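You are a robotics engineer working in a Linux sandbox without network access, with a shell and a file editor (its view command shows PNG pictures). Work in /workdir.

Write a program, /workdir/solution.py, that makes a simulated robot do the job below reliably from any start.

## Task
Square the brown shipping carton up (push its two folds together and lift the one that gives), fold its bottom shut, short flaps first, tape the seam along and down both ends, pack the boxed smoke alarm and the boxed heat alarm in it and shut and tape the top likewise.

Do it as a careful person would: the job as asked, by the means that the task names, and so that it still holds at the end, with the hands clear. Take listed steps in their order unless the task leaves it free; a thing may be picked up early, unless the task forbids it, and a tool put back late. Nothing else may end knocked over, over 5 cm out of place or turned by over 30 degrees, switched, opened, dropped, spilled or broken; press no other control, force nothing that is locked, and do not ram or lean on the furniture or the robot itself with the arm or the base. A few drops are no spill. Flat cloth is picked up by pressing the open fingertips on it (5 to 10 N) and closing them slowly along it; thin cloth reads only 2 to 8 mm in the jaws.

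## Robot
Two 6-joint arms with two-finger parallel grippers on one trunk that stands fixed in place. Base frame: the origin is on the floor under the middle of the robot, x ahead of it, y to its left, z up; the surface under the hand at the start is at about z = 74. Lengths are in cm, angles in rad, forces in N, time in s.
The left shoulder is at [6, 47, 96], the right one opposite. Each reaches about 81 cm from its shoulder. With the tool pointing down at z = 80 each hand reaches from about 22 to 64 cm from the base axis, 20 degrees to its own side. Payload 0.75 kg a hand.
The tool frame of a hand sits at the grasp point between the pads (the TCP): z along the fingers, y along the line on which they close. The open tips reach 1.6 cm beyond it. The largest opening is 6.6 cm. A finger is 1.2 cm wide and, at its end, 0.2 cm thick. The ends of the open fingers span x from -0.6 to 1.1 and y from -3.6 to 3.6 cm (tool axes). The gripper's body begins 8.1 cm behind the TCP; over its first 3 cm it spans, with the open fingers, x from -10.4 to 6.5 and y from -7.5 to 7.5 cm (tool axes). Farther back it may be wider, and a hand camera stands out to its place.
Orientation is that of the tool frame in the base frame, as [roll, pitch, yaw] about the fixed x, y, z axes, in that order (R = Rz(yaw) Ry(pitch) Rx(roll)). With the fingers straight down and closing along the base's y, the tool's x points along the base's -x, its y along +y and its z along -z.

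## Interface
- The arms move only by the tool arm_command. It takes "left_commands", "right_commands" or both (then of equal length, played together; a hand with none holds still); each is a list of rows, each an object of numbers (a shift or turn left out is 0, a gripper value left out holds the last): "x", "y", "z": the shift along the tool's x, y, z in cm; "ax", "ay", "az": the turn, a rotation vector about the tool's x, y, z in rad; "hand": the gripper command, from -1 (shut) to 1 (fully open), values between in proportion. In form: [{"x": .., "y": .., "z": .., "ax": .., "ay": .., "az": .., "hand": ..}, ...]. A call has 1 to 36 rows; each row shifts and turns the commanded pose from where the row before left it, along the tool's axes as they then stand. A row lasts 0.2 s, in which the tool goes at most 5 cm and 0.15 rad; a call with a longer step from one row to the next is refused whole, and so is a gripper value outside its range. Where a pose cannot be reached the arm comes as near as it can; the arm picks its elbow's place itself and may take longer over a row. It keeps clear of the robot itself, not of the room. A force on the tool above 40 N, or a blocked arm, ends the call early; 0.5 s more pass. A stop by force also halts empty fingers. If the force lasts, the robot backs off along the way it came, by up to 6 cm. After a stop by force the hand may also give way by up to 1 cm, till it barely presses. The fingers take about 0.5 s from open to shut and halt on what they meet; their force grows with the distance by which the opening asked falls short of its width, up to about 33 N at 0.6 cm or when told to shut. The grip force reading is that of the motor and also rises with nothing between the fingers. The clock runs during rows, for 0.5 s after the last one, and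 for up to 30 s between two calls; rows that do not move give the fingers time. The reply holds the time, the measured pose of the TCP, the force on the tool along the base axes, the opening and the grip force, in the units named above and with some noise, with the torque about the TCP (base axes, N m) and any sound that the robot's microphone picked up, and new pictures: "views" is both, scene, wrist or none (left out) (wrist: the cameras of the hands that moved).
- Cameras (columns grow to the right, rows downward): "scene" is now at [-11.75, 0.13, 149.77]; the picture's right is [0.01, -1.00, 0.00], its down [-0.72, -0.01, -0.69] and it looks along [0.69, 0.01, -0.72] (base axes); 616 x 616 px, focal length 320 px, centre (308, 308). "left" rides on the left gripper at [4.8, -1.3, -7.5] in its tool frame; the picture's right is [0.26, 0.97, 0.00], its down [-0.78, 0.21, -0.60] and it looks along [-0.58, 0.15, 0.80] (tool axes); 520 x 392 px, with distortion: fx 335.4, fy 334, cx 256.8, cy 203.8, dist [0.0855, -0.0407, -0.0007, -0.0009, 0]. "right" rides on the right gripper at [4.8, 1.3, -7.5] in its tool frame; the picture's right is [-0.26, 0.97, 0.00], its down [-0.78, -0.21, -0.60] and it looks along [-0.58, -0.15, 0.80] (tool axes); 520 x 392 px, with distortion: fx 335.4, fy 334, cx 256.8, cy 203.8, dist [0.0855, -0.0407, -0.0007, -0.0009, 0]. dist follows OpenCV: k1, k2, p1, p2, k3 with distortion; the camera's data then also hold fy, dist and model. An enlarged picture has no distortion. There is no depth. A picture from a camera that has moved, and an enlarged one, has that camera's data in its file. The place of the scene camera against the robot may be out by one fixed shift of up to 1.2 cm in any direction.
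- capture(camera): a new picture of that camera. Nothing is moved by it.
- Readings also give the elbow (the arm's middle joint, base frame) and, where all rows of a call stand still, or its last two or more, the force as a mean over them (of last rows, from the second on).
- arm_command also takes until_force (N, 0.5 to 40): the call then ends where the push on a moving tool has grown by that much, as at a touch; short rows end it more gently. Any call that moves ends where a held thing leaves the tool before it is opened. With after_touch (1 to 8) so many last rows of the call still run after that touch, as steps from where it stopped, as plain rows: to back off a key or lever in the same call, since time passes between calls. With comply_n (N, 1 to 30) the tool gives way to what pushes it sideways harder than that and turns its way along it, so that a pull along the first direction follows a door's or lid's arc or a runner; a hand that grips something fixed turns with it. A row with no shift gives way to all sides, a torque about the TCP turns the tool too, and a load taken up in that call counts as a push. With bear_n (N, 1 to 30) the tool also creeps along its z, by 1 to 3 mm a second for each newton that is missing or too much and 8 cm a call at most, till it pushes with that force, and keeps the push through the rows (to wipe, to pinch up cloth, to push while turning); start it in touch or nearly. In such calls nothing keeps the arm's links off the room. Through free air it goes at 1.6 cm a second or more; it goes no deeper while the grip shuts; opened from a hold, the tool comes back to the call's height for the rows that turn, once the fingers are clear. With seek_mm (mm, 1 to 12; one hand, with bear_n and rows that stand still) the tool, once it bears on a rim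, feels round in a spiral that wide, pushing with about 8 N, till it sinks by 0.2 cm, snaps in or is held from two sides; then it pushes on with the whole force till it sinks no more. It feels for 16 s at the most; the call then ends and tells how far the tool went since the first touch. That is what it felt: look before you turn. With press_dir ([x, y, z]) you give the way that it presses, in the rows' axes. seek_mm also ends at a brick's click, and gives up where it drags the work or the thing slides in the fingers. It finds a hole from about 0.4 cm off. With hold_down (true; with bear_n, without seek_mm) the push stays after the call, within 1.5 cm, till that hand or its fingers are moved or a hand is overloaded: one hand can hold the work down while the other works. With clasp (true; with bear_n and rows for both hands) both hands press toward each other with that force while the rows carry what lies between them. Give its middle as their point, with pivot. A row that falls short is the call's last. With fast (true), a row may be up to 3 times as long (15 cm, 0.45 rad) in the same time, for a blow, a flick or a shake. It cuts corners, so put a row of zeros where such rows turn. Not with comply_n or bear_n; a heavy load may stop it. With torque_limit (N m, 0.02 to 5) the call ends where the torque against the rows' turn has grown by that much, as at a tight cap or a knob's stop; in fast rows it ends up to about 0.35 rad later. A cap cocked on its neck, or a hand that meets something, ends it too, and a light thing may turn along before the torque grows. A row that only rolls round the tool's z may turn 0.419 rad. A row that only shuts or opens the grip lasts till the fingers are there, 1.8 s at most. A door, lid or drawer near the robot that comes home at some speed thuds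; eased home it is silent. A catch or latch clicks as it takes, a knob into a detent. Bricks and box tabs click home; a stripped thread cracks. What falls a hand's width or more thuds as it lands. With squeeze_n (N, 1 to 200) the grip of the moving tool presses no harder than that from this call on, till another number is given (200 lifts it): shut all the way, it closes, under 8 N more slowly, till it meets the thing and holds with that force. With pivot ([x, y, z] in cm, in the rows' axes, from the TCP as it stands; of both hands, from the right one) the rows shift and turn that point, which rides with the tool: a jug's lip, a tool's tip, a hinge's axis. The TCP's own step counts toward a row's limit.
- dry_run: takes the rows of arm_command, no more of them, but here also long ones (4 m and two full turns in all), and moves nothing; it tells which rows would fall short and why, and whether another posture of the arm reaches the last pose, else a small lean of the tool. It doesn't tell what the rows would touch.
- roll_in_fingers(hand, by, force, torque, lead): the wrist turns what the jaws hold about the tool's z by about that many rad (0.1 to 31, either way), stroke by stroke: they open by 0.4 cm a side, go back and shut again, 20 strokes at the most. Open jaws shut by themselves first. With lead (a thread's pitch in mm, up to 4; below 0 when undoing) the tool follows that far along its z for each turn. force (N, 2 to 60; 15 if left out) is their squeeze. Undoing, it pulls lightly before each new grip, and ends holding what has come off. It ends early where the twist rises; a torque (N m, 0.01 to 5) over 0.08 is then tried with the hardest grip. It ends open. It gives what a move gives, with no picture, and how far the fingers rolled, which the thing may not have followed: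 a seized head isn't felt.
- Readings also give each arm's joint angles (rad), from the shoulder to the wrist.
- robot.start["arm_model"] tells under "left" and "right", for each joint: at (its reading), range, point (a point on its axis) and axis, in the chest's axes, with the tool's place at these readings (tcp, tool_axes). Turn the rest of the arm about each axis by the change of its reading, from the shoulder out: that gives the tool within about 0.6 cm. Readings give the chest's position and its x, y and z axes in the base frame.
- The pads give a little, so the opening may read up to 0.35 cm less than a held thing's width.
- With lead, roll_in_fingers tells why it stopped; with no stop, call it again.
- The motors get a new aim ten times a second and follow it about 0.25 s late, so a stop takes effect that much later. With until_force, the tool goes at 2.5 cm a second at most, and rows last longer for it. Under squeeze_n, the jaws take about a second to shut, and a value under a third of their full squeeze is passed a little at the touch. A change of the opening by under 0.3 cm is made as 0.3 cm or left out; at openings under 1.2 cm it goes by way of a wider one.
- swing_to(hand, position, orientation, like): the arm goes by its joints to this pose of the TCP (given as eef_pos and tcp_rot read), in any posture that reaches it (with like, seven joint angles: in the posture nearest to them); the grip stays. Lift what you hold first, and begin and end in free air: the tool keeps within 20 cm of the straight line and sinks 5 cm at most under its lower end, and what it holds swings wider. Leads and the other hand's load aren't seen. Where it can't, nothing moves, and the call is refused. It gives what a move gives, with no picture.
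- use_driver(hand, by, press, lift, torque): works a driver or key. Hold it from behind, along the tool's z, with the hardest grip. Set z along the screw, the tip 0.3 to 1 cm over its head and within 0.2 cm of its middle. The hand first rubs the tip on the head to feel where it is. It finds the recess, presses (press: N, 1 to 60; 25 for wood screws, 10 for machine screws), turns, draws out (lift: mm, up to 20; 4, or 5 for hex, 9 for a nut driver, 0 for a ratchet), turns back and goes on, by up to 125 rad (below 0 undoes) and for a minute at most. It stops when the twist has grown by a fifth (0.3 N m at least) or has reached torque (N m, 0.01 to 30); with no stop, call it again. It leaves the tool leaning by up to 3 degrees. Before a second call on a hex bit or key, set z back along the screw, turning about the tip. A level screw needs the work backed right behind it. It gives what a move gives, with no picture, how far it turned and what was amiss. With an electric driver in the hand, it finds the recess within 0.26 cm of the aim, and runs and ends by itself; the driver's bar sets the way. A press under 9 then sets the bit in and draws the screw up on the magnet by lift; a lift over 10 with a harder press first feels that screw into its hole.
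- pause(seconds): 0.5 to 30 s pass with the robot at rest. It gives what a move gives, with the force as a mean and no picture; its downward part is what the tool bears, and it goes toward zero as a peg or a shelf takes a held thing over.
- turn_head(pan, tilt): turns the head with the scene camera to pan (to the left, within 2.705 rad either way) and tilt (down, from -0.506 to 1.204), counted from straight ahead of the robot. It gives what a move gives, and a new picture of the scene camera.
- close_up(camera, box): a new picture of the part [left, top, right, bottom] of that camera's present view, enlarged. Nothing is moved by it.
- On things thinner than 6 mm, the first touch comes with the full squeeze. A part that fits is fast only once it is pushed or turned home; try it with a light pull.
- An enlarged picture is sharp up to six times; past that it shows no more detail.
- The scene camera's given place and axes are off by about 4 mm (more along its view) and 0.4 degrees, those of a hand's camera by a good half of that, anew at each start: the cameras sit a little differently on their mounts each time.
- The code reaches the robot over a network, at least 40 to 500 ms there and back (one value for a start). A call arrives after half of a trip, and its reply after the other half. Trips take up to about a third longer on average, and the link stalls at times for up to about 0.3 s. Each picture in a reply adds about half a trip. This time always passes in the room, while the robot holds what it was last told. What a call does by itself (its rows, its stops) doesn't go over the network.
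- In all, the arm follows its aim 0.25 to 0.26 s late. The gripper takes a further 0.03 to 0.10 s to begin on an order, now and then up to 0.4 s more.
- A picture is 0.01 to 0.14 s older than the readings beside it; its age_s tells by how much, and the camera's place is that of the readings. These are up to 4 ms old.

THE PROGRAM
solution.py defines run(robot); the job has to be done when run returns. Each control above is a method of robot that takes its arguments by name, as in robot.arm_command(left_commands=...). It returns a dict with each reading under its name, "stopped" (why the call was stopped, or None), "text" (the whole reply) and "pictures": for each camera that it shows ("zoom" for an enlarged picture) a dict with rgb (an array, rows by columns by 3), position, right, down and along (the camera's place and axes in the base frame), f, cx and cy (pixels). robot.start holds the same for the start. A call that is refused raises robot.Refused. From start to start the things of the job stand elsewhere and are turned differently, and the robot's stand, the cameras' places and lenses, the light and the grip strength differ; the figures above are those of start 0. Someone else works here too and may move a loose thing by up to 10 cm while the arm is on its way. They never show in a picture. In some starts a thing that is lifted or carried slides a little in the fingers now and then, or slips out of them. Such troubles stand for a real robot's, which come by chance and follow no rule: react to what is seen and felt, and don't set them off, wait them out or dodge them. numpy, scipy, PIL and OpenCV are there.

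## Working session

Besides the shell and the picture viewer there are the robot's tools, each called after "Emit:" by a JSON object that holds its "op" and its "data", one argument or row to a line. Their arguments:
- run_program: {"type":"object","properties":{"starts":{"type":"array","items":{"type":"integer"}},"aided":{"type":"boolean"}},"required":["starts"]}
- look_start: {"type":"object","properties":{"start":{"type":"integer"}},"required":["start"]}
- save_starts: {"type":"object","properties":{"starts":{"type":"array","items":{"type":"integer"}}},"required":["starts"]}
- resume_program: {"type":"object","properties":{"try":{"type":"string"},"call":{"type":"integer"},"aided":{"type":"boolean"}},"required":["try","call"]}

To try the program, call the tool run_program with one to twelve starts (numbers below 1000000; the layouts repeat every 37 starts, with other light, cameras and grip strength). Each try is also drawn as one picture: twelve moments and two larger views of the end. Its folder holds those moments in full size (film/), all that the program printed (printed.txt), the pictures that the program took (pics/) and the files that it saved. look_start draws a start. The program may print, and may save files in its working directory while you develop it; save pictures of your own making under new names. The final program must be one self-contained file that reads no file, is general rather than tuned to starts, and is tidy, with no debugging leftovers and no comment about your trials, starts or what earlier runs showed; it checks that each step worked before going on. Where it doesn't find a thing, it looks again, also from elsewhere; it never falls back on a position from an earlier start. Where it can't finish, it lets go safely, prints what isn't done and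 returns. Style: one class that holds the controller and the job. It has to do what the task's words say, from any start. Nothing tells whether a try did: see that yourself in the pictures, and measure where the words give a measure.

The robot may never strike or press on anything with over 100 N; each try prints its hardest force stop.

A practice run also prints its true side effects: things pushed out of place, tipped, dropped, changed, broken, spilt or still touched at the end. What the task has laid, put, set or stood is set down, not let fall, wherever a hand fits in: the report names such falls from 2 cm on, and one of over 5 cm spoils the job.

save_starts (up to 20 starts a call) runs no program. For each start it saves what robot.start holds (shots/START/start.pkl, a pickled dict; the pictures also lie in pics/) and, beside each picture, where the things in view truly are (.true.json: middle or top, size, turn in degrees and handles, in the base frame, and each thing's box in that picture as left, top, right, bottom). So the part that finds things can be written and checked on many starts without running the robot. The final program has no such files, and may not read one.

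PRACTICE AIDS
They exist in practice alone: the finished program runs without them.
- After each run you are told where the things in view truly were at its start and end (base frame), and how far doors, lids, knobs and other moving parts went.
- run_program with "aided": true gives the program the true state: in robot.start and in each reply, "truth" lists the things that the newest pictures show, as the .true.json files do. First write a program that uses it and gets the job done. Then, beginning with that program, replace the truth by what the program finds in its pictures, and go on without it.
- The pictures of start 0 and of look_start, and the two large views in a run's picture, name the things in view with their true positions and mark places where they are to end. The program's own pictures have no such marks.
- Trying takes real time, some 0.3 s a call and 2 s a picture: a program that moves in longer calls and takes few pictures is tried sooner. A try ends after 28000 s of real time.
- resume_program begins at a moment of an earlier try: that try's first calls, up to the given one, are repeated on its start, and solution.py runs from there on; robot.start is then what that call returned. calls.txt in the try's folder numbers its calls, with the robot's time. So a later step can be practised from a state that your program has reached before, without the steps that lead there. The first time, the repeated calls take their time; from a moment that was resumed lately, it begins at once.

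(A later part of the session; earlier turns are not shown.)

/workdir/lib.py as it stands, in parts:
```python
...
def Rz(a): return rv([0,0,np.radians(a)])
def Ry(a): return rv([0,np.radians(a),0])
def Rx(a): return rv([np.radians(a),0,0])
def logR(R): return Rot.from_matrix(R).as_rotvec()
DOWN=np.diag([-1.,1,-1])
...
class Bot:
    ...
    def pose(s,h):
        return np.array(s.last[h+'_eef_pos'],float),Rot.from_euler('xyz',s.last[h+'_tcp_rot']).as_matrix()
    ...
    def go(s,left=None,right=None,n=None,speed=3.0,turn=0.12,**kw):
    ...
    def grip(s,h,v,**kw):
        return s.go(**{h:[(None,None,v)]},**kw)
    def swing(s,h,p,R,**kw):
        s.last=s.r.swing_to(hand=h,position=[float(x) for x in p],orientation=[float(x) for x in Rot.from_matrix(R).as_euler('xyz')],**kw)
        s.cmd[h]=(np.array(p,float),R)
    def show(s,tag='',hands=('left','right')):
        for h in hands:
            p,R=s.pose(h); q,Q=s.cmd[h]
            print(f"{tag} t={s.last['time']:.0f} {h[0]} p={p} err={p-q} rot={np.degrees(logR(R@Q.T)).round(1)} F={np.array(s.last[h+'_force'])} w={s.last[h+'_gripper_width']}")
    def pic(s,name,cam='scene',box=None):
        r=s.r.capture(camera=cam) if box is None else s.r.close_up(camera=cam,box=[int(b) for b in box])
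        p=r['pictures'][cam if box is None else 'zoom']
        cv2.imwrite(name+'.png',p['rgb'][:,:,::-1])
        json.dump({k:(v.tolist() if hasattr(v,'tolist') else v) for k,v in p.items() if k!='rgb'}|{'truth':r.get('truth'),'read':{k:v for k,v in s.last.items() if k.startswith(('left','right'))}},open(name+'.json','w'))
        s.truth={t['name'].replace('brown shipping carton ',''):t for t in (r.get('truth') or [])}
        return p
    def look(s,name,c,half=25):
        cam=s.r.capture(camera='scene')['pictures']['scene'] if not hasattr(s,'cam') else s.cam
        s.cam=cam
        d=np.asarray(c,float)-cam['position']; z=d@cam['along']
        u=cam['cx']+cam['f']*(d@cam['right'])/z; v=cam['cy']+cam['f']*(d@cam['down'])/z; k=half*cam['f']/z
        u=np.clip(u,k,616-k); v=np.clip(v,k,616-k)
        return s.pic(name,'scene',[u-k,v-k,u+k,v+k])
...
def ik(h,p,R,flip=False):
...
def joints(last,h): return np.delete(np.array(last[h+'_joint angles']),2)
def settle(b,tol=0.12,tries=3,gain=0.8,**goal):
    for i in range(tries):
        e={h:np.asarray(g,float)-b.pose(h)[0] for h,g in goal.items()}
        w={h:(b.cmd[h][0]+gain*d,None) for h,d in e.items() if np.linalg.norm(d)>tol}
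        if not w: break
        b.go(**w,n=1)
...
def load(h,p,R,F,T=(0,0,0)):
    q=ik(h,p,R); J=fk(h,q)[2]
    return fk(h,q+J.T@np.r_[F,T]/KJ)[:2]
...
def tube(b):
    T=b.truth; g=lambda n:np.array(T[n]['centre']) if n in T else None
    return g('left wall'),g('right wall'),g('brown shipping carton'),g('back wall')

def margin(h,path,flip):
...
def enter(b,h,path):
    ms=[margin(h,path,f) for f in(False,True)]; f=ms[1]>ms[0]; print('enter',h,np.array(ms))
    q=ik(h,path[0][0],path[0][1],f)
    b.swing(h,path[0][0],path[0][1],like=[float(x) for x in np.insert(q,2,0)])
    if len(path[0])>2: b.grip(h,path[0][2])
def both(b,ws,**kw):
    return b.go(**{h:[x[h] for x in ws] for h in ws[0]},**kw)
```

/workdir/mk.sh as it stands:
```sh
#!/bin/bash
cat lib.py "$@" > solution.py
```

```bash
cd /workdir; cat e8.py; echo ------; cat e9.py; echo -----; cat e7.py; echo; cat grid.py; ls runs | tail -5; ls runs/038_start15 runs/038_start15/* | head -60
```

```text
def run(robot):
    b=Bot(robot)
    c0=np.array([42.2,-13.6,74]); M=Rz(-95+90); O=c0+12*M[:,1]
    def W(u,z,x=0): return O+M@[x,-u,z]
    def loc(p): q=M.T@(p-O); return np.array([q[0],-q[1],q[2]])
    b.swing('left',[36,25,105],DOWN)
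    C=np.array([-0.6,0,1.6])
    def Lp(u,z,F=(0,0,0),t=27): R=M@Rx(-t)@Rz(-90)@DOWN; return load('left',W(u,z)-R@C,R,M@np.array(F,float))+(-1,)
    def Rp(u,z,F=(0,0,0),t=27): R=M@Rx(t)@Rz(90)@DOWN; return load('right',W(u,z)-R@C,R,M@np.array(F,float))+(-1,)
    def tip(h):
        p,R=b.pose(h); return loc(p+R@C)
    def rep(k):
        b.look('g%s'%k,W(15,8),28); T=b.truth; c=T.get('brown shipping carton',{})
        print(k,tip('left'),tip('right'),b.last['right_force'],[T[n]['now'] for n in('left wall','right wall') if n in T][:1],c.get('centre'),c.get('tilt'))
    b.go(left=Lp(-.5,16),right=Rp(42,16))
    b.go(left=Lp(-.5,2),right=Rp(42,2))
    b.go(left=Lp(-.5,.5,(0,0,-6)),n=3)
    ul=tip('left')[1]
    b.go(right=Rp(42,.75),speed=0.6)
    b.go(right=(b.cmd['right'][0]+2*M[:,1],None),speed=0.7); rep('00')
    b.go(left=Lp(ul,.5,(0,-8,-6)),right=Rp(39.3,.9,(0,18,0)),n=5); rep('01')
    b.go(right=Rp(39.3,3.2,(0,18,0)),n=6); rep('02')
    uc=tip('left')[1]+24
    for k,th in enumerate((20,35,50)):
        t=np.radians(th); r=17 if th<30 else 16
        b.go(left=Lp(ul,.5,(0,0,-5),27),right=Rp(uc+r*np.cos(t),r*np.sin(t)+.3,(0,8 if th<30 else 0,0),min(45,20+th*0.7)),speed=1); rep('1%d'%k)
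    uc=tip('left')[1]+24
    b.go(right=[Rp(uc+17.5*np.cos(t),17.5*np.sin(t),t=45) for t in np.radians([40,25,10])]+[Rp(uc+22,6,t=45),Rp(uc+24,14,t=45)],speed=1.5); rep('20')
    th0=b.truth['left wall']['now']
    w=2.8
    def S(th,press=0.,back=0.):
        t=np.radians(th); tl=np.radians(min(45,90-th/2))
        A=np.array([uc,.35])+17*np.array([np.cos(t),np.sin(t)])
        z=np.array([-np.sin(tl),-np.cos(tl)]); y=np.array([-np.cos(tl),np.sin(tl)]); n=np.array([np.sin(t),-np.cos(t)])
        r1=([0,1],A[1]+.35-y[1]*w/2)
        r2=(y,y@(A+.35*n)+w/2) if np.degrees(tl)<90-th else (n,n@A+.35+n@y*w/2)
        m=np.linalg.solve([r1[0],r2[0]],[r1[1],r2[1]])-z*(1.6+back)-press*np.array([np.cos(t),np.sin(t)])
        R=M@Rx(np.degrees(tl))@DOWN
        return W(m[0],m[1]),R,w/3.3-1
    b.go(right=S(th0,0,7)); b.go(right=S(th0,0,0),speed=1); rep('21')
    b.go(right=[S(th,0.0) for th in np.linspace(th0,65,8)[1:]],speed=1.5); rep('22')
    b.go(left=Lp(ul,.5,(0,0,-4),44)); rep('23')
    b.go(right=[S(th,0.2) for th in (75,85,92)],speed=1.5); rep('24')
    b.go(left=Lp(ul-3,2,t=44)); b.go(left=Lp(ul-8,25,t=44)); b.go(left=([30,40,108],None));rep('25')
    for k,(a0,a1) in enumerate(((92,105),(105,120),(120,145))):
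        b.go(right=[S(th,.3) for th in np.linspace(a0,a1,4)[1:]],speed=1.5); rep('3%d'%k)
    robot.pause(seconds=5)
    for k,(a0,a1) in enumerate(((145,120),(120,100),(100,80))):
        b.go(right=[S(th,.0) for th in np.linspace(a0,a1,4)[1:]],speed=1.5); rep('4%d'%k)
    b.go(right=S(70,0,10)); rep('50')
    robot.pause(seconds=20); rep('51')
------
def run(robot):
    b=Bot(robot)
    def rep(k,c=(38,-8,86),half=28):
        b.look('g%s'%k,c,half); T=b.truth; g=lambda n,k:T.get(n,{}).get(k)
        print(k,g('brown shipping carton','centre'),g('brown shipping carton','tilt'),g('left wall','now'),b.pose('left')[0],b.pose('right')[0],b.last['left_force'],b.last['right_force'])
    c=np.array([40.9,-17.1,83.4]); K=Rz(-3)
    def hands(c,K,rot,gap,F=0,g=15):
        out={}
        for h,s in(('left',1),('right',-1)):
            R=K@Ry(rot-90)@Rx(-s*(90-g))@Rz(s*90)@DOWN
            n=K[:,1]*s
            out[h]=load(h,c+n*(12.35+gap)-R@[0.6,0,1.6],R,-n*F)+(1,)
        return out
    b.go(right=(b.cmd['right'][0]+[0,-3,8],None))
    ws=[hands(c+[0,0,18],K,0,4),hands(c,K,0,0)]+[hands(np.array([38,-8,94]),K,r,0) for r in(0,30,60,90)]
    for h in('left','right'): enter(b,h,[w[h] for w in ws])
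    b.go(**hands(c,K,0,1.5),speed=2); b.go(**hands(c,K,0,0),speed=1); rep('0')
    b.go(**hands(c,K,0,0,12),n=4); rep('1')
    c1=np.array([38,-8,94.])
    b.go(**hands(c+[0,0,3],K,0,0,12),speed=1.5); rep('2')
    b.go(**hands(c+[0,0,11],K,0,0,12),speed=1.5); b.go(**hands(c1,np.eye(3),0,0,12),speed=1.5); rep('3')
    both(b,[hands(c1,np.eye(3),r,0,12) for r in np.linspace(0,90,19)[1:]],n=1); rep('4')
    c2=np.array([38,-8,74+14.8])
    b.go(**hands(c2,np.eye(3),90,0,12),speed=1); rep('5')
    b.go(**hands(c2,np.eye(3),90,0,0),n=3); b.go(**hands(c2,np.eye(3),90,3,0),speed=1); rep('6')
    print(tube(b)); b.ang()
-----
def run(robot):
    b=Bot(robot)
    G=Rz(5); c=np.array([42.4,-53.8,76.9])
    gp=np.array([-4.6,-1.69,-0.2]); TR=Ry(-45)@DOWN      # tool in gun frame
    ROL=np.array([14.3,-5.15,0.1])
    g=c+G@gp
    b.head(-0.3,0.8)
    b.go(right=(g+[0,0,20],G@DOWN,1)); b.go(right=(g+[0,0,8],G@TR,0.5)); b.go(right=(g,None)); settle(b,right=g)
    b.grip('right',-1)
    b.go(right=(g+[0,0,14],None),speed=1.5)
    def GR(al): return Rx(-al)@np.column_stack([[0,0,-1],[0,-1,0],[-1,0,0]])
    def T(rol,al,F=(0,0,0)):
        G=GR(al); p=np.asarray(rol)+G@(gp-ROL); return load('right',p,G@TR,np.array(F)+[0,0,4],np.cross(np.asarray(rol)-p,F)/100)
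    def rep(n,half=14):
        p,R=b.pose('right'); G=R@TR.T; rol=p+G@(ROL-gp)
        b.look(n,rol+[0,-2,3],half); t=b.truth.get('red tape gun',{})
        print(n,'rol',rol,'centre',p-G@gp,t.get('centre'),t.get('yaw'),t.get('tilt'),b.last['right_force'],b.last.get('sound'),[k for k in b.truth if 'tape' in k])
        b.pic('l'+n,'left',[130,60,390,256])
    b.go(right=([38,-35,108],None))
    p,R=T([39,-36,90],0)
    b.go(right=(p,G@TR@Rz(-90))); b.go(right=(p,R))
    p,R=aim('left',[31,2,87],[39,-30,75],(0,0,1)); print(p,ik('left',p,R))
    b.swing('left',[36,25,105],DOWN); b.swing('left',p+[0,0,10],R); b.go(left=(p,R,1))
    b.go(right=T([39,-36,78],0)); rep('g0')
    b.go(right=T([39,-36,76.0],0,(0,0,-12)),speed=0.5); rep('g1')
    b.go(right=T([39,-30,76.0],0,(0,0,-12)),speed=0.5); rep('g2')
    b.go(right=T([39,-28,76.0],-25,(0,0,-12)),speed=0.5,turn=.06); rep('g3')
    b.go(right=T([39,-24,76.0],-25,(0,0,-12)),speed=0.5); rep('g4')
    b.go(right=T([39,-23,81],-25),speed=0.7); rep('g5')

import sys,cv2,numpy as np,glob,os
# grid.py run cols size names...
run=sorted(glob.glob('runs/*'))[-1] if sys.argv[1]=='-' else glob.glob('runs/'+sys.argv[1]+'*')[0]
cols=int(sys.argv[2]); S=int(sys.argv[3]); ims=[]
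for n in sys.argv[4:]:
    for f in sorted(glob.glob(f'{run}/{n}.png')):
        im=cv2.imread(f); k=S/max(im.shape[:2]); im=cv2.resize(im,None,fx=k,fy=k,interpolation=cv2.INTER_AREA)
        im=(255*(im/255.)**0.75).astype(np.uint8)
        cv2.putText(im,os.path.basename(f)[:-4],(5,18),0,0.6,(0,255,255),2); ims.append(im)
H=max(i.shape[0] for i in ims)
ims=[cv2.copyMakeBorder(i,0,H-i.shape[0],0,S-i.shape[1],0) for i in ims]
while len(ims)%cols: ims.append(ims[0]*0)
cv2.imwrite('m.png',np.vstack([np.hstack(ims[i:i+cols]) for i in range(0,len(ims),cols)]))
print(run,len(ims))
034_start15
035_start15
036_start15
037_start15
038_start15
runs/038_start15/calls.txt
runs/038_start15/film.png
runs/038_start15/g0.json
runs/038_start15/g0.png
runs/038_start15/g1.json
runs/038_start15/g1.png
runs/038_start15/g2.json
runs/038_start15/g2.png
runs/038_start15/g3.json
runs/038_start15/g3.png
runs/038_start15/printed.txt
runs/038_start15/solution.py

runs/038_start15:
calls.txt
film
film.png
g0.json
g0.png
g1.json
g1.png
g2.json
g2.png
g3.json
g3.png
pics
printed.txt
solution.py

runs/038_start15/film:
00_135s.png
01_144s.png
02_144s.png
03_153s.png
04_161s.png
05_169s.png
06_169s.png
07_180s.png
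08_181s.png
09_191s.png
10_191s.png
11_200s.png

runs/038_start15/pics:
128_zoom.json
128_zoom.png
129_scene.json
129_scene.png
130_zoom.json
130_zoom.png
132_zoom.json
132_zoom.png
139_zoom.json
139_zoom.png
141_zoom.json
141_zoom.png
```

View /workdir/start0/pics/000_scene.png

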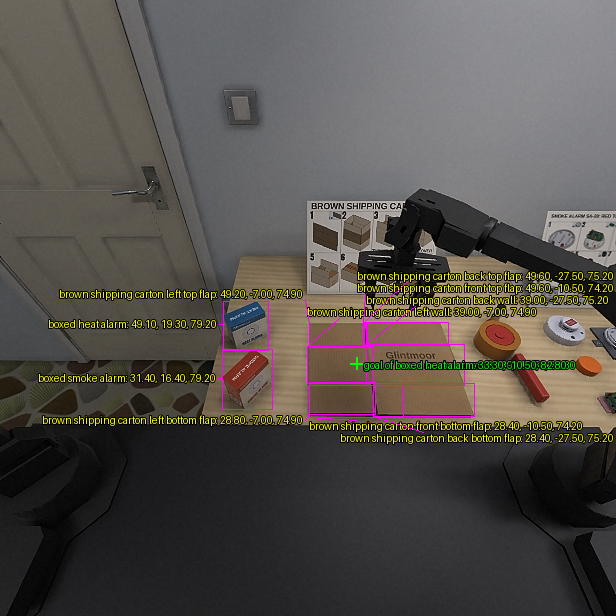

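```bash
cd /workdir; ls shots/15 shots/15/pics; python3 -c "
import json
d=json.load(open('shots/15/pics/000_scene.true.json'))
for t in (d if isinstance(d,list) else d.get('things',d)): print(t)
"
```

```text
shots/15:
pics
start.pkl

shots/15/pics:
000_left.json
000_left.png
000_left.true.json
000_right.json
000_right.png
000_right.true.json
000_scene.json
000_scene.png
000_scene.true.json
{'name': 'brown shipping carton', 'centre': [42.2, -13.6, 74.2], 'size': [24.0, 12.6, 0.4], 'yaw': -95.0, 'tilt': 0, 'foot_top_z': [74.0, 74.3]}
{'name': 'boxed smoke alarm', 'centre': [35.0, 18.5, 79.2], 'size': [10.4, 5.2, 10.4], 'yaw': -89.0, 'tilt': 0, 'foot_top_z': [74.0, 84.4], 'box': [219, 361, 267, 400]}
{'name': 'brown shipping carton inside', 'top': [36.5, -13.0, 82.8], 'size': [22.8, 15.8], 'yaw': -95.0}
{'name': 'boxed heat alarm', 'centre': [52.0, 17.8, 79.2], 'size': [10.4, 5.2, 10.4], 'yaw': -13.0, 'tilt': 0, 'foot_top_z': [74.0, 84.4], 'box': [239, 308, 271, 358]}
{'name': 'brown shipping carton left bottom flap', 'centre': [32.3, -9.1, 74.9], 'handles': [[28.6, -11.5, 75.0]], 'moves': 'turns', 'axis': [-0.09, -0.99, 0.03], 'pivot': [36.6, -9.5, 74.9], 'now': 0.0, 'shut_open': [90.0, 0.0], 'box': [316, 383, 380, 418]}
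{'name': 'brown shipping carton front bottom flap', 'centre': [31.6, -12.5, 74.2], 'handles': [[28.5, -8.3, 74.2]], 'moves': 'turns', 'axis': [0.09, 1.0, 0.0], 'pivot': [35.9, -13.0, 74.2], 'now': 0.0, 'shut_open': [90.0, 0.0], 'box': [316, 391, 408, 424]}
{'name': 'brown shipping carton left wall', 'centre': [42.5, -10.1, 74.9], 'moves': 'turns', 'axis': [-1.0, 0.09, 0.0], 'pivot': [41.7, -18.5, 75.0], 'now': 2.0, 'shut_open': [90.0, 0.0], 'box': [317, 350, 380, 388]}
{'name': 'brown shipping carton back bottom flap', 'centre': [30.0, -29.5, 75.2], 'handles': [[26.2, -33.0, 75.2]], 'moves': 'turns', 'axis': [-0.09, -1.0, 0.0], 'pivot': [34.3, -29.9, 75.2], 'now': 0.0, 'shut_open': [90.0, 0.0], 'box': [381, 389, 480, 429]}
{'name': 'brown shipping carton back wall', 'centre': [40.6, -30.5, 75.2], 'moves': 'turns', 'axis': [-1.0, 0.09, 0.0], 'pivot': [39.4, -42.4, 75.0], 'now': 178.0, 'shut_open': [90.0, 0.0], 'box': [377, 353, 472, 399]}
{'name': 'brown shipping carton left top flap', 'centre': [52.7, -11.0, 74.9], 'handles': [[56.2, -11.4, 74.9]], 'moves': 'turns', 'axis': [0.09, 0.99, -0.03], 'pivot': [48.4, -10.6, 74.9], 'now': 0.0, 'shut_open': [90.0, 0.0], 'box': [322, 330, 377, 354]}
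{'name': 'brown shipping carton front top flap', 'centre': [52.8, -14.6, 74.2], 'handles': [[56.2, -14.9, 74.2]], 'moves': 'turns', 'axis': [-0.09, -1.0, 0.0], 'pivot': [48.5, -14.2, 74.2], 'now': 0.0, 'shut_open': [90.0, 0.0], 'box': [376, 334, 379, 353]}
{'name': 'brown shipping carton back top flap', 'centre': [51.2, -31.5, 75.2], 'handles': [[54.6, -31.8, 75.2]], 'moves': 'turns', 'axis': [0.09, 1.0, 0.0], 'pivot': [46.9, -31.1, 75.2], 'now': 0.0, 'shut_open': [90.0, 0.0], 'box': [377, 332, 459, 359]}
```

```bash
cd /workdir; cat > cart.py <<'EOF'
SIDE={'left':1,'right':-1}
def top(c,K,h,pos,t=48,rho=0,w=6.6,y=0,F=None,at=None,up=1):
    s=SIDE[h]; R=K@Ry(rho)@Rx(-s*t)@Rz(s*90*up)@DOWN
    a=np.array([-0.4*up,0,1.6]) if at is None else np.array(at,float)
    p=c+K@np.array(pos,float)-R@[a[0],-s*up*y*(w/2+a[1]),a[2]]
    if F is not None: p,R=load(h,p,R,K@np.array(F,float))
    return p,R,w/3.3-1
S={}
def rep(b,k,upd=False,c=(36,-8,95),half=24):
    b.look('g%s'%k,c,half); T=b.truth; g=lambda n,k='now':T.get(n,{}).get(k)
    print(k,g('brown shipping carton','centre'),g('brown shipping carton','yaw'),g('left wall'),'B',[g(n+' bottom flap') for n in('left','right','front','back')],'T',[g(n+' top flap') for n in('front','back')],[n for n in T if 'tape' in n and 'gun' not in n],b.last.get('sound') or '')
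    if upd:
        l,r,f,k=tube(b); S['c']=np.r_[(l+r)[:2]/2,l[2]+5.95]; S['K']=Rz(np.degrees(np.arctan2(*(l-r)[1::-1]))-90); print('  frame',S['c'],np.degrees(logR(S['K'])[2]).round(1))
P=lambda h,pos,*a,**k:top(S['c'],S['K'],h,pos,*a,**k)
gp=np.array([-4.6,-1.69,-0.2]); TR=Ry(-45)@DOWN; ROL=np.array([14.3,-5.15,0.1])
def GUN(s,z,phi,F=(0,0),x=0):
    K=S['K']; G=K@Rx(-phi)@np.column_stack([[0,0,-1],[0,-1,0],[-1,0,0]]); rol=S['c']+K@[x,s,z]
    p=rol+G@(gp-ROL); F=K@[0,F[0],F[1]]
    return load('right',p,G@TR,F+[0,0,4],np.cross(rol-p,F)/100)
def roller(b):
    p,R=b.pose('right'); return S['K'].T@(p+R@TR.T@(ROL-gp)-S['c'])
EOF
cat > t2.py <<'EOF'
exec(open('lib.py').read()); exec(open('cart.py').read())
c0=np.array([37.7,-7.9,94.85]); c1=np.array([38,-9,94.85])
for h in SIDE:
  for up in(1,-1):
    for t in (30,40,48):
        ws=[top(c0+(c1-c0)*k,Rz(-7+57*k),h,[0,SIDE[h]*8.5,.6],t,up=up) for k in np.linspace(0,1,16)]
        print(h,up,t,np.round([margin(h,ws,f) for f in(0,1)],2),ik(h,*ws[0][:2]),ik(h,*ws[-1][:2]))
EOF
python3 t2.py; tail -5 runs/037_start15/calls.txt
```

```text
left 1 30 [-5 -5] [0.82 0.52 1.22 0.45 1.1  2.12] [ 1.19  0.43  1.36 -0.31  0.91 -2.51]
left 1 40 [-5 -5] [0.76 0.46 1.38 0.68 0.96 1.91] [ 1.22  0.36  1.54 -0.54  0.68 -2.29]
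left 1 48 [-5 -5] [0.73 0.44 1.48 0.9  0.89 1.7 ] [ 1.25  0.32  1.67 -0.84  0.55 -1.99]
left -1 30 [ 0.71 -5.  ] [ 0.82  0.52  1.22  0.45  1.1  -1.02] [ 1.19  0.43  1.36 -0.31  0.91  0.63]
left -1 40 [ 0.76 -5.  ] [ 0.76  0.46  1.38  0.68  0.96 -1.23] [ 1.22  0.36  1.54 -0.54  0.68  0.85]
left -1 48 [ 0.78 -5.  ] [ 0.73  0.44  1.48  0.9   0.89 -1.44] [ 1.25  0.32  1.67 -0.84  0.55  1.15]
right 1 30 [0.49 0.13] [0.6  0.06 1.89 0.5  0.89 2.03] [0.51 0.67 0.96 0.49 1.71 1.23]
right 1 40 [0.42 0.05] [0.54 0.03 2.01 0.79 0.8  1.75] [0.45 0.73 0.91 0.64 1.78 1.2 ]
right 1 48 [ 0.36 -0.01] [0.48 0.03 2.09 1.05 0.78 1.48] [0.42 0.79 0.88 0.76 1.84 1.19]
right -1 30 [0.49 0.13] [ 0.6   0.06  1.89  0.5   0.89 -1.11] [ 0.51  0.67  0.96  0.49  1.71 -1.92]
right -1 40 [0.42 0.05] [ 0.54  0.03  2.01  0.79  0.8  -1.39] [ 0.45  0.73  0.91  0.64  1.78 -1.94]
right -1 48 [ 0.36 -0.01] [ 0.48  0.03  2.09  1.05  0.78 -1.66] [ 0.42  0.79  0.88  0.76  1.84 -1.96]
96 171.7 s swing_to
97 173.2 s arm_command
98 175.5 s arm_command
99 179.7 s arm_command
100 180.1 s close_up
```

```bash
cd /workdir; cat > e18.py <<'EOF'
def run(robot):
    b=Bot(robot); rep(b,'0',1)
    c0,K0=S['c'],S['K']; a0=np.degrees(logR(K0)[2]); c1=np.array([38,-9,c0[2]])
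    hold=lambda c,K,z,F=None:{h:top(c,K,h,[0,s*8.5,z],40,0,6.6,0,F,up=-1) for h,s in SIDE.items()}
    ws=[hold(c0,K0,10),hold(c0,K0,.6,(0,0,-6))]+[hold(c0+(c1-c0)*k,Rz(a0+(50-a0)*k),.6,(0,0,-6)) for k in np.linspace(0,1,16)]
    for h in('right','left'):
        b.go(**{h:(b.pose(h)[0]+[0,SIDE[h]*2,10],None)},speed=1.5)
        enter(b,h,[w[h] for w in ws]); b.go(**{h:ws[1][h]},speed=1.5); rep(b,'1'+h[0])
    both(b,ws[3:],speed=1.5); rep(b,'3',1)
    b.go(right=(b.pose('right')[0]+[0,0,10],None)); rep(b,'4',1)
    G=Rz(5); g=np.array([42.4,-53.8,76.9])+G@gp
    b.swing('right',g+[0,0,25],G@TR,like=[float(x) for x in np.insert(ik('right',g+[0,0,25],G@TR),2,0)])
    b.go(right=(g+[0,0,8],G@TR,0.5)); b.go(right=(g,None)); settle(b,right=g)
    b.grip('right',-1)
    b.go(right=(g+[0,0,10],None),speed=1.5); b.go(right=(g+[0,5,32],None))
    path=[GUN(-17,0,-15),GUN(-13.4,-4.5,-15),GUN(-12,1.6,-10),GUN(0,1.6,0),GUN(12,1.6,30),GUN(13.4,-4.5,55)]
    print([margin('right',path,f) for f in(0,1)],[ik('right',*w) for w in path])
    p,R=path[0]; b.go(right=(p+[0,-8,0],R)); b.go(right=(p,R)); rep(b,'5',c=(40,-15,100),half=28); b.pic('h5','right'); print(joints(b.last,'right'))
EOF
./mk.sh cart.py e18.py
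```

```text
(no output)
```

Emit:
{"op": "resume_program", "data": {
  "try": "037_start15",
  "call": 100,
  "aided": true
}}

```text
start 15: the program crashed; ended at 206 s after 14 calls; force stops 0; side effects: shipper back bottom is still touched; shipper front bottom is still touched; picture: runs/039_start15/film.png
truly, at the start (base frame, cm): brown shipping carton middle [42.2, -13.6, 74.2], turned -95.0 degrees; boxed smoke alarm middle [35.0, 18.5, 79.2], turned -89.0 degrees; brown shipping carton inside top [36.5, -13.0, 82.8], turned -95.0 degrees; boxed heat alarm middle [52.0, 17.8, 79.2], turned -13.0 degrees; brown shipping carton left bottom flap middle [32.3, -9.1, 74.9], turned to 0.0 degrees (shut 90.0, open 0.0); brown shipping carton front bottom flap middle [31.6, -12.5, 74.2], turned to 0.0 degrees (shut 90.0, open 0.0); brown shipping carton left wall middle [42.5, -10.1, 74.9], turned to 2.0 degrees (shut 90.0, open 0.0); brown shipping carton back bottom flap middle [30.0, -29.5, 75.2], turned to 0.0 degrees (shut 90.0, open 0.0); brown shipping carton back wall middle [40.6, -30.5, 75.2], turned to 178.0 degrees (shut 90.0, open 0.0); brown shipping carton left top flap middle [52.7, -11.0, 74.9], turned to 0.0 degrees (shut 90.0, open 0.0); brown shipping carton front top flap middle [52.8, -14.6, 74.2], turned to 0.0 degrees (shut 90.0, open 0.0); brown shipping carton back top flap middle [51.2, -31.5, 75.2], turned to 0.0 degrees (shut 90.0, open 0.0)
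truly, at the end (base frame, cm): brown shipping carton middle [33.4, -13.3, 88.9], turned -56.0 degrees; boxed smoke alarm middle [30.8, 16.6, 76.6], turned -102.0 degrees; brown shipping carton inside top [40.7, -8.4, 94.4], turned -56.0 degrees; boxed heat alarm middle [52.0, 17.8, 79.2], turned -13.0 degrees; brown shipping carton right bottom flap middle [45.0, -14.9, 94.6], turned to 90.0 degrees (shut 90.0, open 0.0); brown shipping carton left bottom flap middle [36.3, -1.8, 94.6], turned to 90.0 degrees (shut 90.0, open 0.0); brown shipping carton right wall middle [47.4, -18.5, 88.7], turned to 90.4 degrees (shut 90.0, open 0.0); brown shipping carton left wall middle [33.7, 1.7, 88.7], turned to 90.4 degrees (shut 90.0, open 0.0); brown shipping carton front bottom flap middle [37.1, -10.8, 95.1], turned to 90.3 degrees (shut 90.0, open 0.0); brown shipping carton back bottom flap middle [44.2, -5.8, 94.9], turned to 90.3 degrees (shut 90.0, open 0.0); brown shipping carton back wall middle [47.7, -3.5, 88.5], turned to 89.6 degrees (shut 90.0, open 0.0); brown shipping carton left top flap middle [33.5, 1.6, 78.4], turned to 0.0 degrees (shut 90.0, open 0.0); brown shipping carton front top flap middle [33.1, -13.5, 78.3], turned to -1.8 degrees (shut 90.0, open 0.0); carton leaflet middle [72.9, -21.8, 87.3], turned -92.0 degrees; red tape gun middle [42.4, -53.8, 76.9], turned 5.0 degrees
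truly, parts that move: brown shipping carton left bottom flap turns from 90 (shut) to 0 (open) degrees: 0 at the start, 0 to 90 on the way, 90 at the end; brown shipping carton front bottom flap turns from 90 (shut) to 0 (open) degrees: 0 at the start, 0 to 90.3 on the way, 90.3 at the end; brown shipping carton left wall turns from 90 (shut) to 0 (open) degrees: 2 at the start, 2 to 90.4 on the way, 90.4 at the end; brown shipping carton back bottom flap turns from 90 (shut) to 0 (open) degrees: 0 at the start, 0 to 90.3 on the way, 90.3 at the end; brown shipping carton back wall turns from 90 (shut) to 0 (open) degrees: 178 at the start, 89.6 to 178 on the way, 89.6 at the end; brown shipping carton left top flap turns from 90 (shut) to 0 (open) degrees: 0 at the start, 0 to 0 on the way, 0 at the end; brown shipping carton front top flap turns from 90 (shut) to 0 (open) degrees: 0 at the start, -1.8 to 3.7 on the way, -1.8 at the end; brown shipping carton back top flap turns from 90 (shut) to 0 (open) degrees: 0 at the start, 0 to 0 on the way, 0 at the end
0 [29.1, -6.6, 88.9] -97.0 88.5 B [90.0, 90.0, 90.3, 90.3] T [3.7, None] [] 
  frame [37.75 -7.9  94.85] -7.3
enter right [0.42 0.05]
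1r [29.5, -6.5, 88.9] -97.0 88.2 B [90.0, 90.0, 90.3, 90.3] T [1.8, None] [] 
enter left [ 0.74 -5.  ]
1l [29.8, -6.5, 88.9] -97.0 88.1 B [90.0, 90.0, 90.3, 90.3] T [-0.3, None] [] 
3 [33.4, -13.3, 88.9] -56.0 90.4 B [90.0, 90.0, 90.3, 90.3] T [-1.8, None] [] 
Traceback (most recent call last):
  File "solution.py", line 184, in run
    both(b,ws[3:],speed=1.5); rep(b,'3',1)
                              ~~~^^^^^^^^^
  File "solution.py", line 167, in rep
    l,r,f,k=tube(b); S['c']=np.r_[(l+r)[:2]/2,l[2]+5.95]; S['K']=Rz(np.degrees(np.arctan2(*(l-r)[1::-1]))-90); print('  frame',S['c'],np.degrees(logR(S['K'])[2]).round(1))
                                   ~^~
TypeError: unsupported operand type(s) for +: 'float' and 'NoneType'
```

```bash
cd /workdir; python3 grid.py - 2 500 g0 g1r g1l g3
```

```text
runs/039_start15 4
```

View /workdir/m.png

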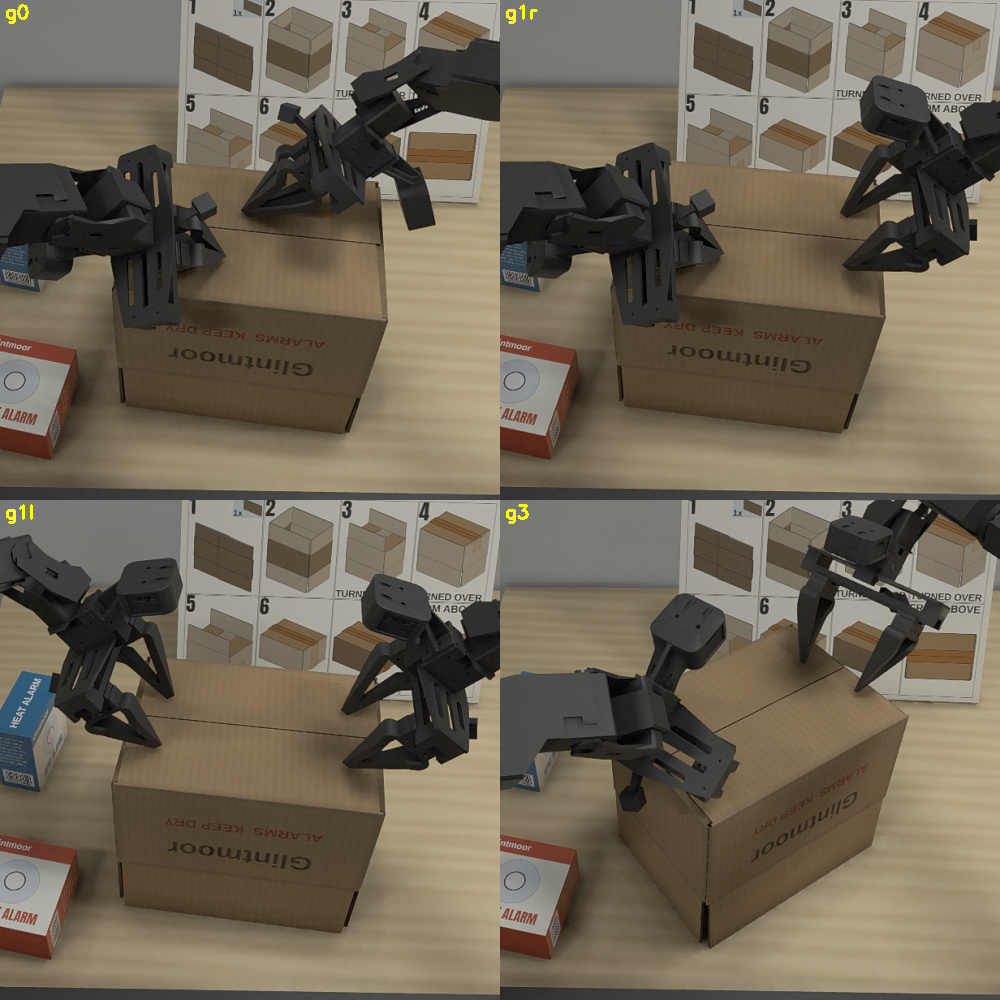

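```bash
cd /workdir; python3 - <<'EOF'
s=open('cart.py').read()
s=s.replace("""l,r,f,k=tube(b); S['c']=np.r_[(l+r)[:2]/2,l[2]+5.95]; S['K']=Rz(np.degrees(np.arctan2(*(l-r)[1::-1]))-90); print""","""i=T['inside']; S['c']=np.array(i['top'])+[0,0,.45]; S['K']=Rz(i['yaw']+90); print""")
open('cart.py','w').write(s)
EOF
cat > e18.py <<'EOF'
def run(robot):
    b=Bot(robot); rep(b,'0',1)
    c0,K0=S['c'],S['K']; a0=np.degrees(logR(K0)[2]); c1=np.array([38,-9,c0[2]])
    hold=lambda c,K,z,F=None:{h:top(c,K,h,[0,s*8.5,z],40,0,6.6,0,F,up=-1) for h,s in SIDE.items()}
    ws=[hold(c0,K0,10),hold(c0,K0,.6,(0,0,-6))]+[hold(c0+(c1-c0)*k,Rz(a0+(50-a0)*k),.6,(0,0,-6)) for k in np.linspace(0,1,16)]
    for h in('right','left'):
        b.go(**{h:(b.pose(h)[0]+[0,SIDE[h]*2,10],None)},speed=1.5)
        enter(b,h,[w[h] for w in ws]); b.go(**{h:ws[1][h]},speed=1.5); rep(b,'1'+h[0])
    both(b,ws[3:],speed=1.5); rep(b,'3'); b.show()
    g=hold(c1,Rz(50),.6)
    for i in range(2):
        b.go(**{h:(b.cmd[h][0]+(g[h][0]-b.pose(h)[0])*[1,1,0],None) for h in SIDE},speed=1); rep(b,'3%d'%i,1); b.show()
    b.go(right=(b.pose('right')[0]+[0,0,10],None)); b.go(left=P('left',[0,8.5,.6],40,F=(0,0,-10),up=-1),n=3); rep(b,'4',1); b.show()
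    G=Rz(5); g=np.array([42.4,-53.8,76.9])+G@gp
    b.swing('right',g+[0,0,25],G@TR,like=[float(x) for x in np.insert(ik('right',g+[0,0,25],G@TR),2,0)])
    b.go(right=(g+[0,0,8],G@TR,0.5)); b.go(right=(g,None)); settle(b,right=g)
    b.grip('right',-1)
    b.go(right=(g+[0,0,10],None),speed=1.5); b.go(right=(g+[0,5,32],None))
    path=[GUN(-17,0,-15),GUN(-13.4,-4.5,-15),GUN(-12,1.6,-10),GUN(0,1.6,0),GUN(12,1.6,30),GUN(13.4,-4.5,55)]
    print([margin('right',path,f) for f in(0,1)],[ik('right',*w) for w in path])
    p,R=path[0]; b.go(right=(p+[0,-8,0],R)); b.go(right=(p,R)); rep(b,'5',c=(40,-15,100),half=28); b.pic('h5','right'); print(joints(b.last,'right'))
EOF
./mk.sh cart.py e18.py
```

```text
(no output)
```

Emit:
{"op": "resume_program", "data": {
  "try": "037_start15",
  "call": 100,
  "aided": true
}}

```text
start 15: the program ran to its end; ended at 239 s after 34 calls; force stops 0; side effects: shipper back bottom is still touched; shipper front bottom is still touched; sh gun is still touched; picture: runs/040_start15/film.png
truly, at the start (base frame, cm): brown shipping carton middle [42.2, -13.6, 74.2], turned -95.0 degrees; boxed smoke alarm middle [35.0, 18.5, 79.2], turned -89.0 degrees; brown shipping carton inside top [36.5, -13.0, 82.8], turned -95.0 degrees; boxed heat alarm middle [52.0, 17.8, 79.2], turned -13.0 degrees; brown shipping carton left bottom flap middle [32.3, -9.1, 74.9], turned to 0.0 degrees (shut 90.0, open 0.0); brown shipping carton front bottom flap middle [31.6, -12.5, 74.2], turned to 0.0 degrees (shut 90.0, open 0.0); brown shipping carton left wall middle [42.5, -10.1, 74.9], turned to 2.0 degrees (shut 90.0, open 0.0); brown shipping carton back bottom flap middle [30.0, -29.5, 75.2], turned to 0.0 degrees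 (shut 90.0, open 0.0); brown shipping carton back wall middle [40.6, -30.5, 75.2], turned to 178.0 degrees (shut 90.0, open 0.0); brown shipping carton left top flap middle [52.7, -11.0, 74.9], turned to 0.0 degrees (shut 90.0, open 0.0); brown shipping carton front top flap middle [52.8, -14.6, 74.2], turned to 0.0 degrees (shut 90.0, open 0.0); brown shipping carton back top flap middle [51.2, -31.5, 75.2], turned to 0.0 degrees (shut 90.0, open 0.0)
truly, at the end (base frame, cm): brown shipping carton middle [33.5, -13.0, 88.9], turned -45.0 degrees; boxed smoke alarm middle [30.8, 16.6, 76.6], turned -102.0 degrees; brown shipping carton inside top [39.7, -6.7, 94.4], turned -45.0 degrees; boxed heat alarm middle [52.0, 17.8, 79.2], turned -13.0 degrees; brown shipping carton left bottom flap middle [34.2, -1.5, 94.6], turned to 89.8 degrees (shut 90.0, open 0.0); red tape gun middle [57.3, -25.3, 106.2], turned 149.0 degrees; brown shipping carton left wall middle [31.2, 1.6, 88.7], turned to 87.7 degrees (shut 90.0, open 0.0); brown shipping carton front bottom flap middle [36.6, -9.8, 95.1], turned to 90.0 degrees (shut 90.0, open 0.0); brown shipping carton back bottom flap middle [43.2, -4.1, 95.0], turned to 89.2 degrees (shut 90.0, open 0.0); brown shipping carton back wall middle [46.2, -1.1, 88.5], turned to 92.3 degrees (shut 90.0, open 0.0); brown shipping carton right bottom flap middle [45.6, -12.4, 94.6], turned to 89.8 degrees (shut 90.0, open 0.0); brown shipping carton left top flap middle [31.1, 1.4, 78.5], turned to 0.0 degrees (shut 90.0, open 0.0); brown shipping carton front top flap middle [33.2, -13.3, 78.3], turned to -3.9 degrees (shut 90.0, open 0.0); brown shipping carton right wall middle [48.5, -15.6, 88.7], turned to 87.7 degrees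 (shut 90.0, open 0.0); brown shipping carton right top flap middle [48.4, -15.7, 78.5], turned to -0.0 degrees (shut 90.0, open 0.0); carton leaflet middle [72.9, -21.8, 87.3], turned -92.0 degrees
truly, parts that move: brown shipping carton left bottom flap turns from 90 (shut) to 0 (open) degrees: 0 at the start, 0 to 90 on the way, 89.8 at the end; brown shipping carton front bottom flap turns from 90 (shut) to 0 (open) degrees: 0 at the start, 0 to 90.3 on the way, 90 at the end; brown shipping carton left wall turns from 90 (shut) to 0 (open) degrees: 2 at the start, 2 to 89.8 on the way, 87.7 at the end; brown shipping carton back bottom flap turns from 90 (shut) to 0 (open) degrees: 0 at the start, 0 to 90.3 on the way, 89.2 at the end; brown shipping carton back wall turns from 90 (shut) to 0 (open) degrees: 178 at the start, 90.2 to 178 on the way, 92.3 at the end; brown shipping carton left top flap turns from 90 (shut) to 0 (open) degrees: 0 at the start, 0 to 0 on the way, 0 at the end; brown shipping carton front top flap turns from 90 (shut) to 0 (open) degrees: 0 at the start, -3.9 to 12.4 on the way, -3.9 at the end; brown shipping carton back top flap turns from 90 (shut) to 0 (open) degrees: 0 at the start, 0 to 0 on the way, 0 at the end
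0 [29.1, -6.6, 88.9] -97.0 88.5 B [90.0, 90.0, 90.3, 90.3] T [3.7, None] [] 
  frame [37.7  -7.7  95.05] -7.0
enter right [0.42 0.05]
1r [29.4, -6.5, 88.9] -97.0 88.3 B [90.0, 90.0, 90.3, 90.3] T [1.9, None] [] 
enter left [ 0.75 -5.  ]
1l [29.7, -6.4, 88.9] -97.0 88.1 B [90.0, 90.0, 90.3, 90.3] T [0.2, None] [] 
3 [33.4, -13.3, 88.9] -55.0 89.8 B [90.0, 90.0, 90.3, 90.3] T [-1.5, None] [] 
 t=206 l p=[33.34 -1.48 97.12] err=[2.52 1.35 1.06] rot=[-1.4 -0.4  2.8] F=[ 0.6 15.8 11.9] w=6.48
 t=206 r p=[ 45.91 -16.43  97.5 ] err=[ 0.84 -1.35  1.15] rot=[ 1.7 -0.7 -1.3] F=[-12.9 -11.   13.5] w=6.46
30 [33.0, -14.1, 88.9] -47.0 89.8 B [90.0, 90.0, 90.3, 90.3] T [-1.1, None] [] 
  frame [39.3  -8.2  95.05] 43.0
 t=208 l p=[31.42 -3.08 97.09] err=[3.01 1.34 1.03] rot=[-1.1 -0.7  3.5] F=[ 1.7 13.8 11.2] w=6.48
 t=208 r p=[ 45.43 -15.23  97.5 ] err=[ 1.2  -1.65  1.15] rot=[ 1.7 -1.3 -0.8] F=[ 7.8 -5.6 20.8] w=6.48
31 [33.0, -14.1, 88.9] -47.0 89.8 B [90.0, 90.0, 90.3, 90.3] T [-1.1, None] [] 
  frame [39.3  -8.2  95.05] 43.0
 t=210 l p=[31.38 -3.07 97.09] err=[3.45 1.34 1.03] rot=[-1.1 -0.6  3.9] F=[ 6.4  6.5 11. ] w=6.49
 t=210 r p=[ 45.39 -15.19  97.5 ] err=[ 1.53 -1.91  1.15] rot=[ 1.7 -1.4 -1.5] F=[ 7.6 -5.6 20.5] w=6.48
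  TEXT right hand out of reach, approached as far as the arm can: row 4 (row 4: joint 5 at its end (1 is at the shoulder); short by 0.7 cm and 0.0 rad)
  STOP None
4 [33.4, -13.1, 88.9] -45.0 87.7 B [89.7, 89.7, 90.0, 89.4] T [-3.1, None] [] 
  frame [39.6  -6.9  94.85] 45.0
 t=213 l p=[32.14 -2.24 97.14] err=[-0.65 -1.22  1.8 ] rot=[-3.5 -0.3  0.6] F=[  1.  -11.1  17. ] w=6.6
 t=213 r p=[ 45.23 -15.07 105.73] err=[-0.04 -0.01 -0.36] rot=[-0.2  0.6  0.2] F=[5.3 2.  1.1] w=6.6
[-5, -5] [array([0.22, 0.33, 1.11, 0.63, 1.14, 2.58]), array([0.29, 0.26, 1.37, 0.66, 0.95, 2.52]), array([0.38, 0.2 , 1.22, 0.47, 1.05, 2.71]), array([ 0.82,  0.08,  1.34, -0.03,  0.92, -3.1 ]), array([ 1.45,  0.49,  0.82, -0.82,  1.39, -2.73]), array([ 1.63,  0.94,  0.51, -1.16,  1.58, -2.8 ])]
5 [33.5, -13.0, 88.9] -45.0 87.7 B [89.8, 89.8, 90.0, 89.2] T [-3.9, None] [] 
[0.22 0.34 1.14 0.63 1.15 2.58]
```

```bash
cd /workdir; python3 grid.py - 2 600 g5 h5; tail -4 runs/040_start15/calls.txt
```

```text
runs/040_start15 2
131 236.0 s arm_command
132 237.6 s arm_command
133 237.9 s close_up
134 238.5 s capture
```

View /workdir/m.png

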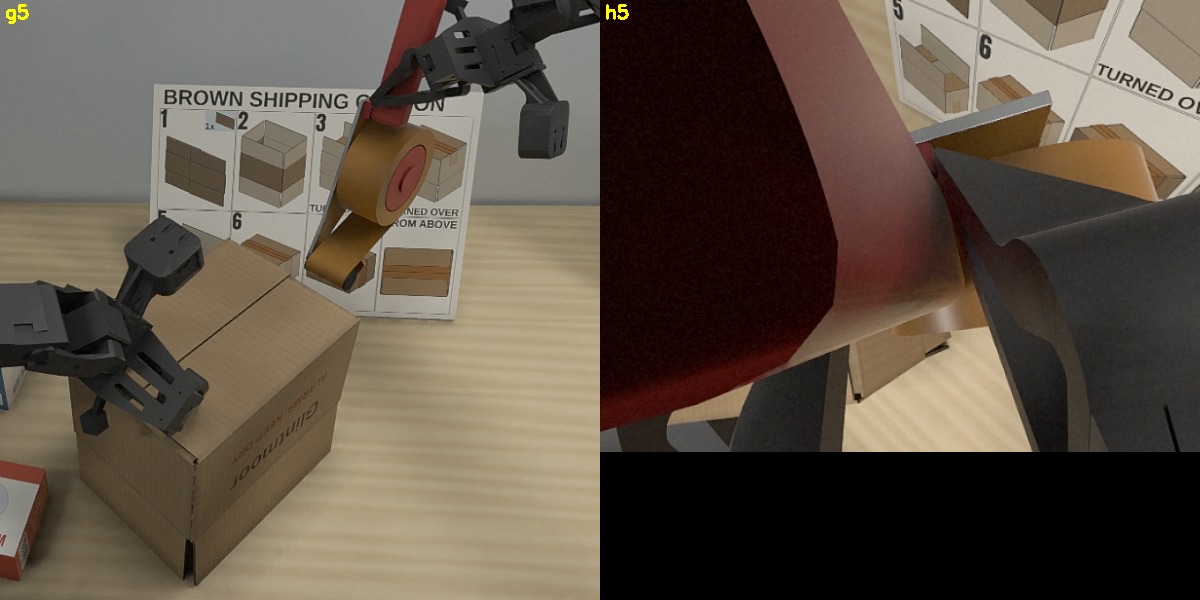

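```bash
cd /workdir; cat >> cart.py <<'EOF'
def grep(b,k,c=(42,-11,97),half=20):
    rep(b,k,c=c,half=half); p,R=b.pose('right'); t=b.truth.get('red tape gun',{}); K=S['K']
    print('   rol',roller(b),'F',K.T@b.last['right_force'],'gunerr',K.T@(np.array(t.get('centre',[0,0,0]))-(p-R@TR.T@gp)),t.get('yaw'),t.get('tilt'),[k for k in t if k not in('name','centre','size','yaw','tilt','box','foot_top_z')])
EOF
cat > e19.py <<'EOF'
def run(robot):
    b=Bot(robot)
    S['c']=np.array([39.3,-8.2,95.05]); S['K']=Rz(43); b.cmd['left']=P('left',[0,8.5,.6],40,F=(0,0,-10),up=-1)[:2]
    S['c']=np.array([39.6,-6.9,94.85]); S['K']=Rz(45); b.cmd['right']=GUN(-17,0,-15)
    grep(b,'0')
    b.go(right=GUN(-15.5,-4.5,-15),speed=1.5); grep(b,'1')
    b.go(right=GUN(-13.4,-4.5,-15,(7,0)),speed=.5); grep(b,'2')
    b.go(right=GUN(-13.4,-2,-15,(7,0)),speed=.5); grep(b,'3')
    b.go(right=GUN(-13.4,0.3,-15,(7,0)),speed=.5); grep(b,'4')
    b.go(right=[GUN(-12.35-1.05*np.cos(a),.5+1.05*np.sin(a),-15,(7*np.cos(a),-7*np.sin(a))) for a in np.radians([20,45,70,90])],speed=.5); grep(b,'5')
    b.go(right=GUN(-8,1.55,-10,(0,-8)),speed=.7); grep(b,'6')
    b.go(right=GUN(-4,1.55,-5,(0,-8)),speed=.7); grep(b,'7')
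EOF
./mk.sh cart.py e19.py
```

```text
(no output)
```

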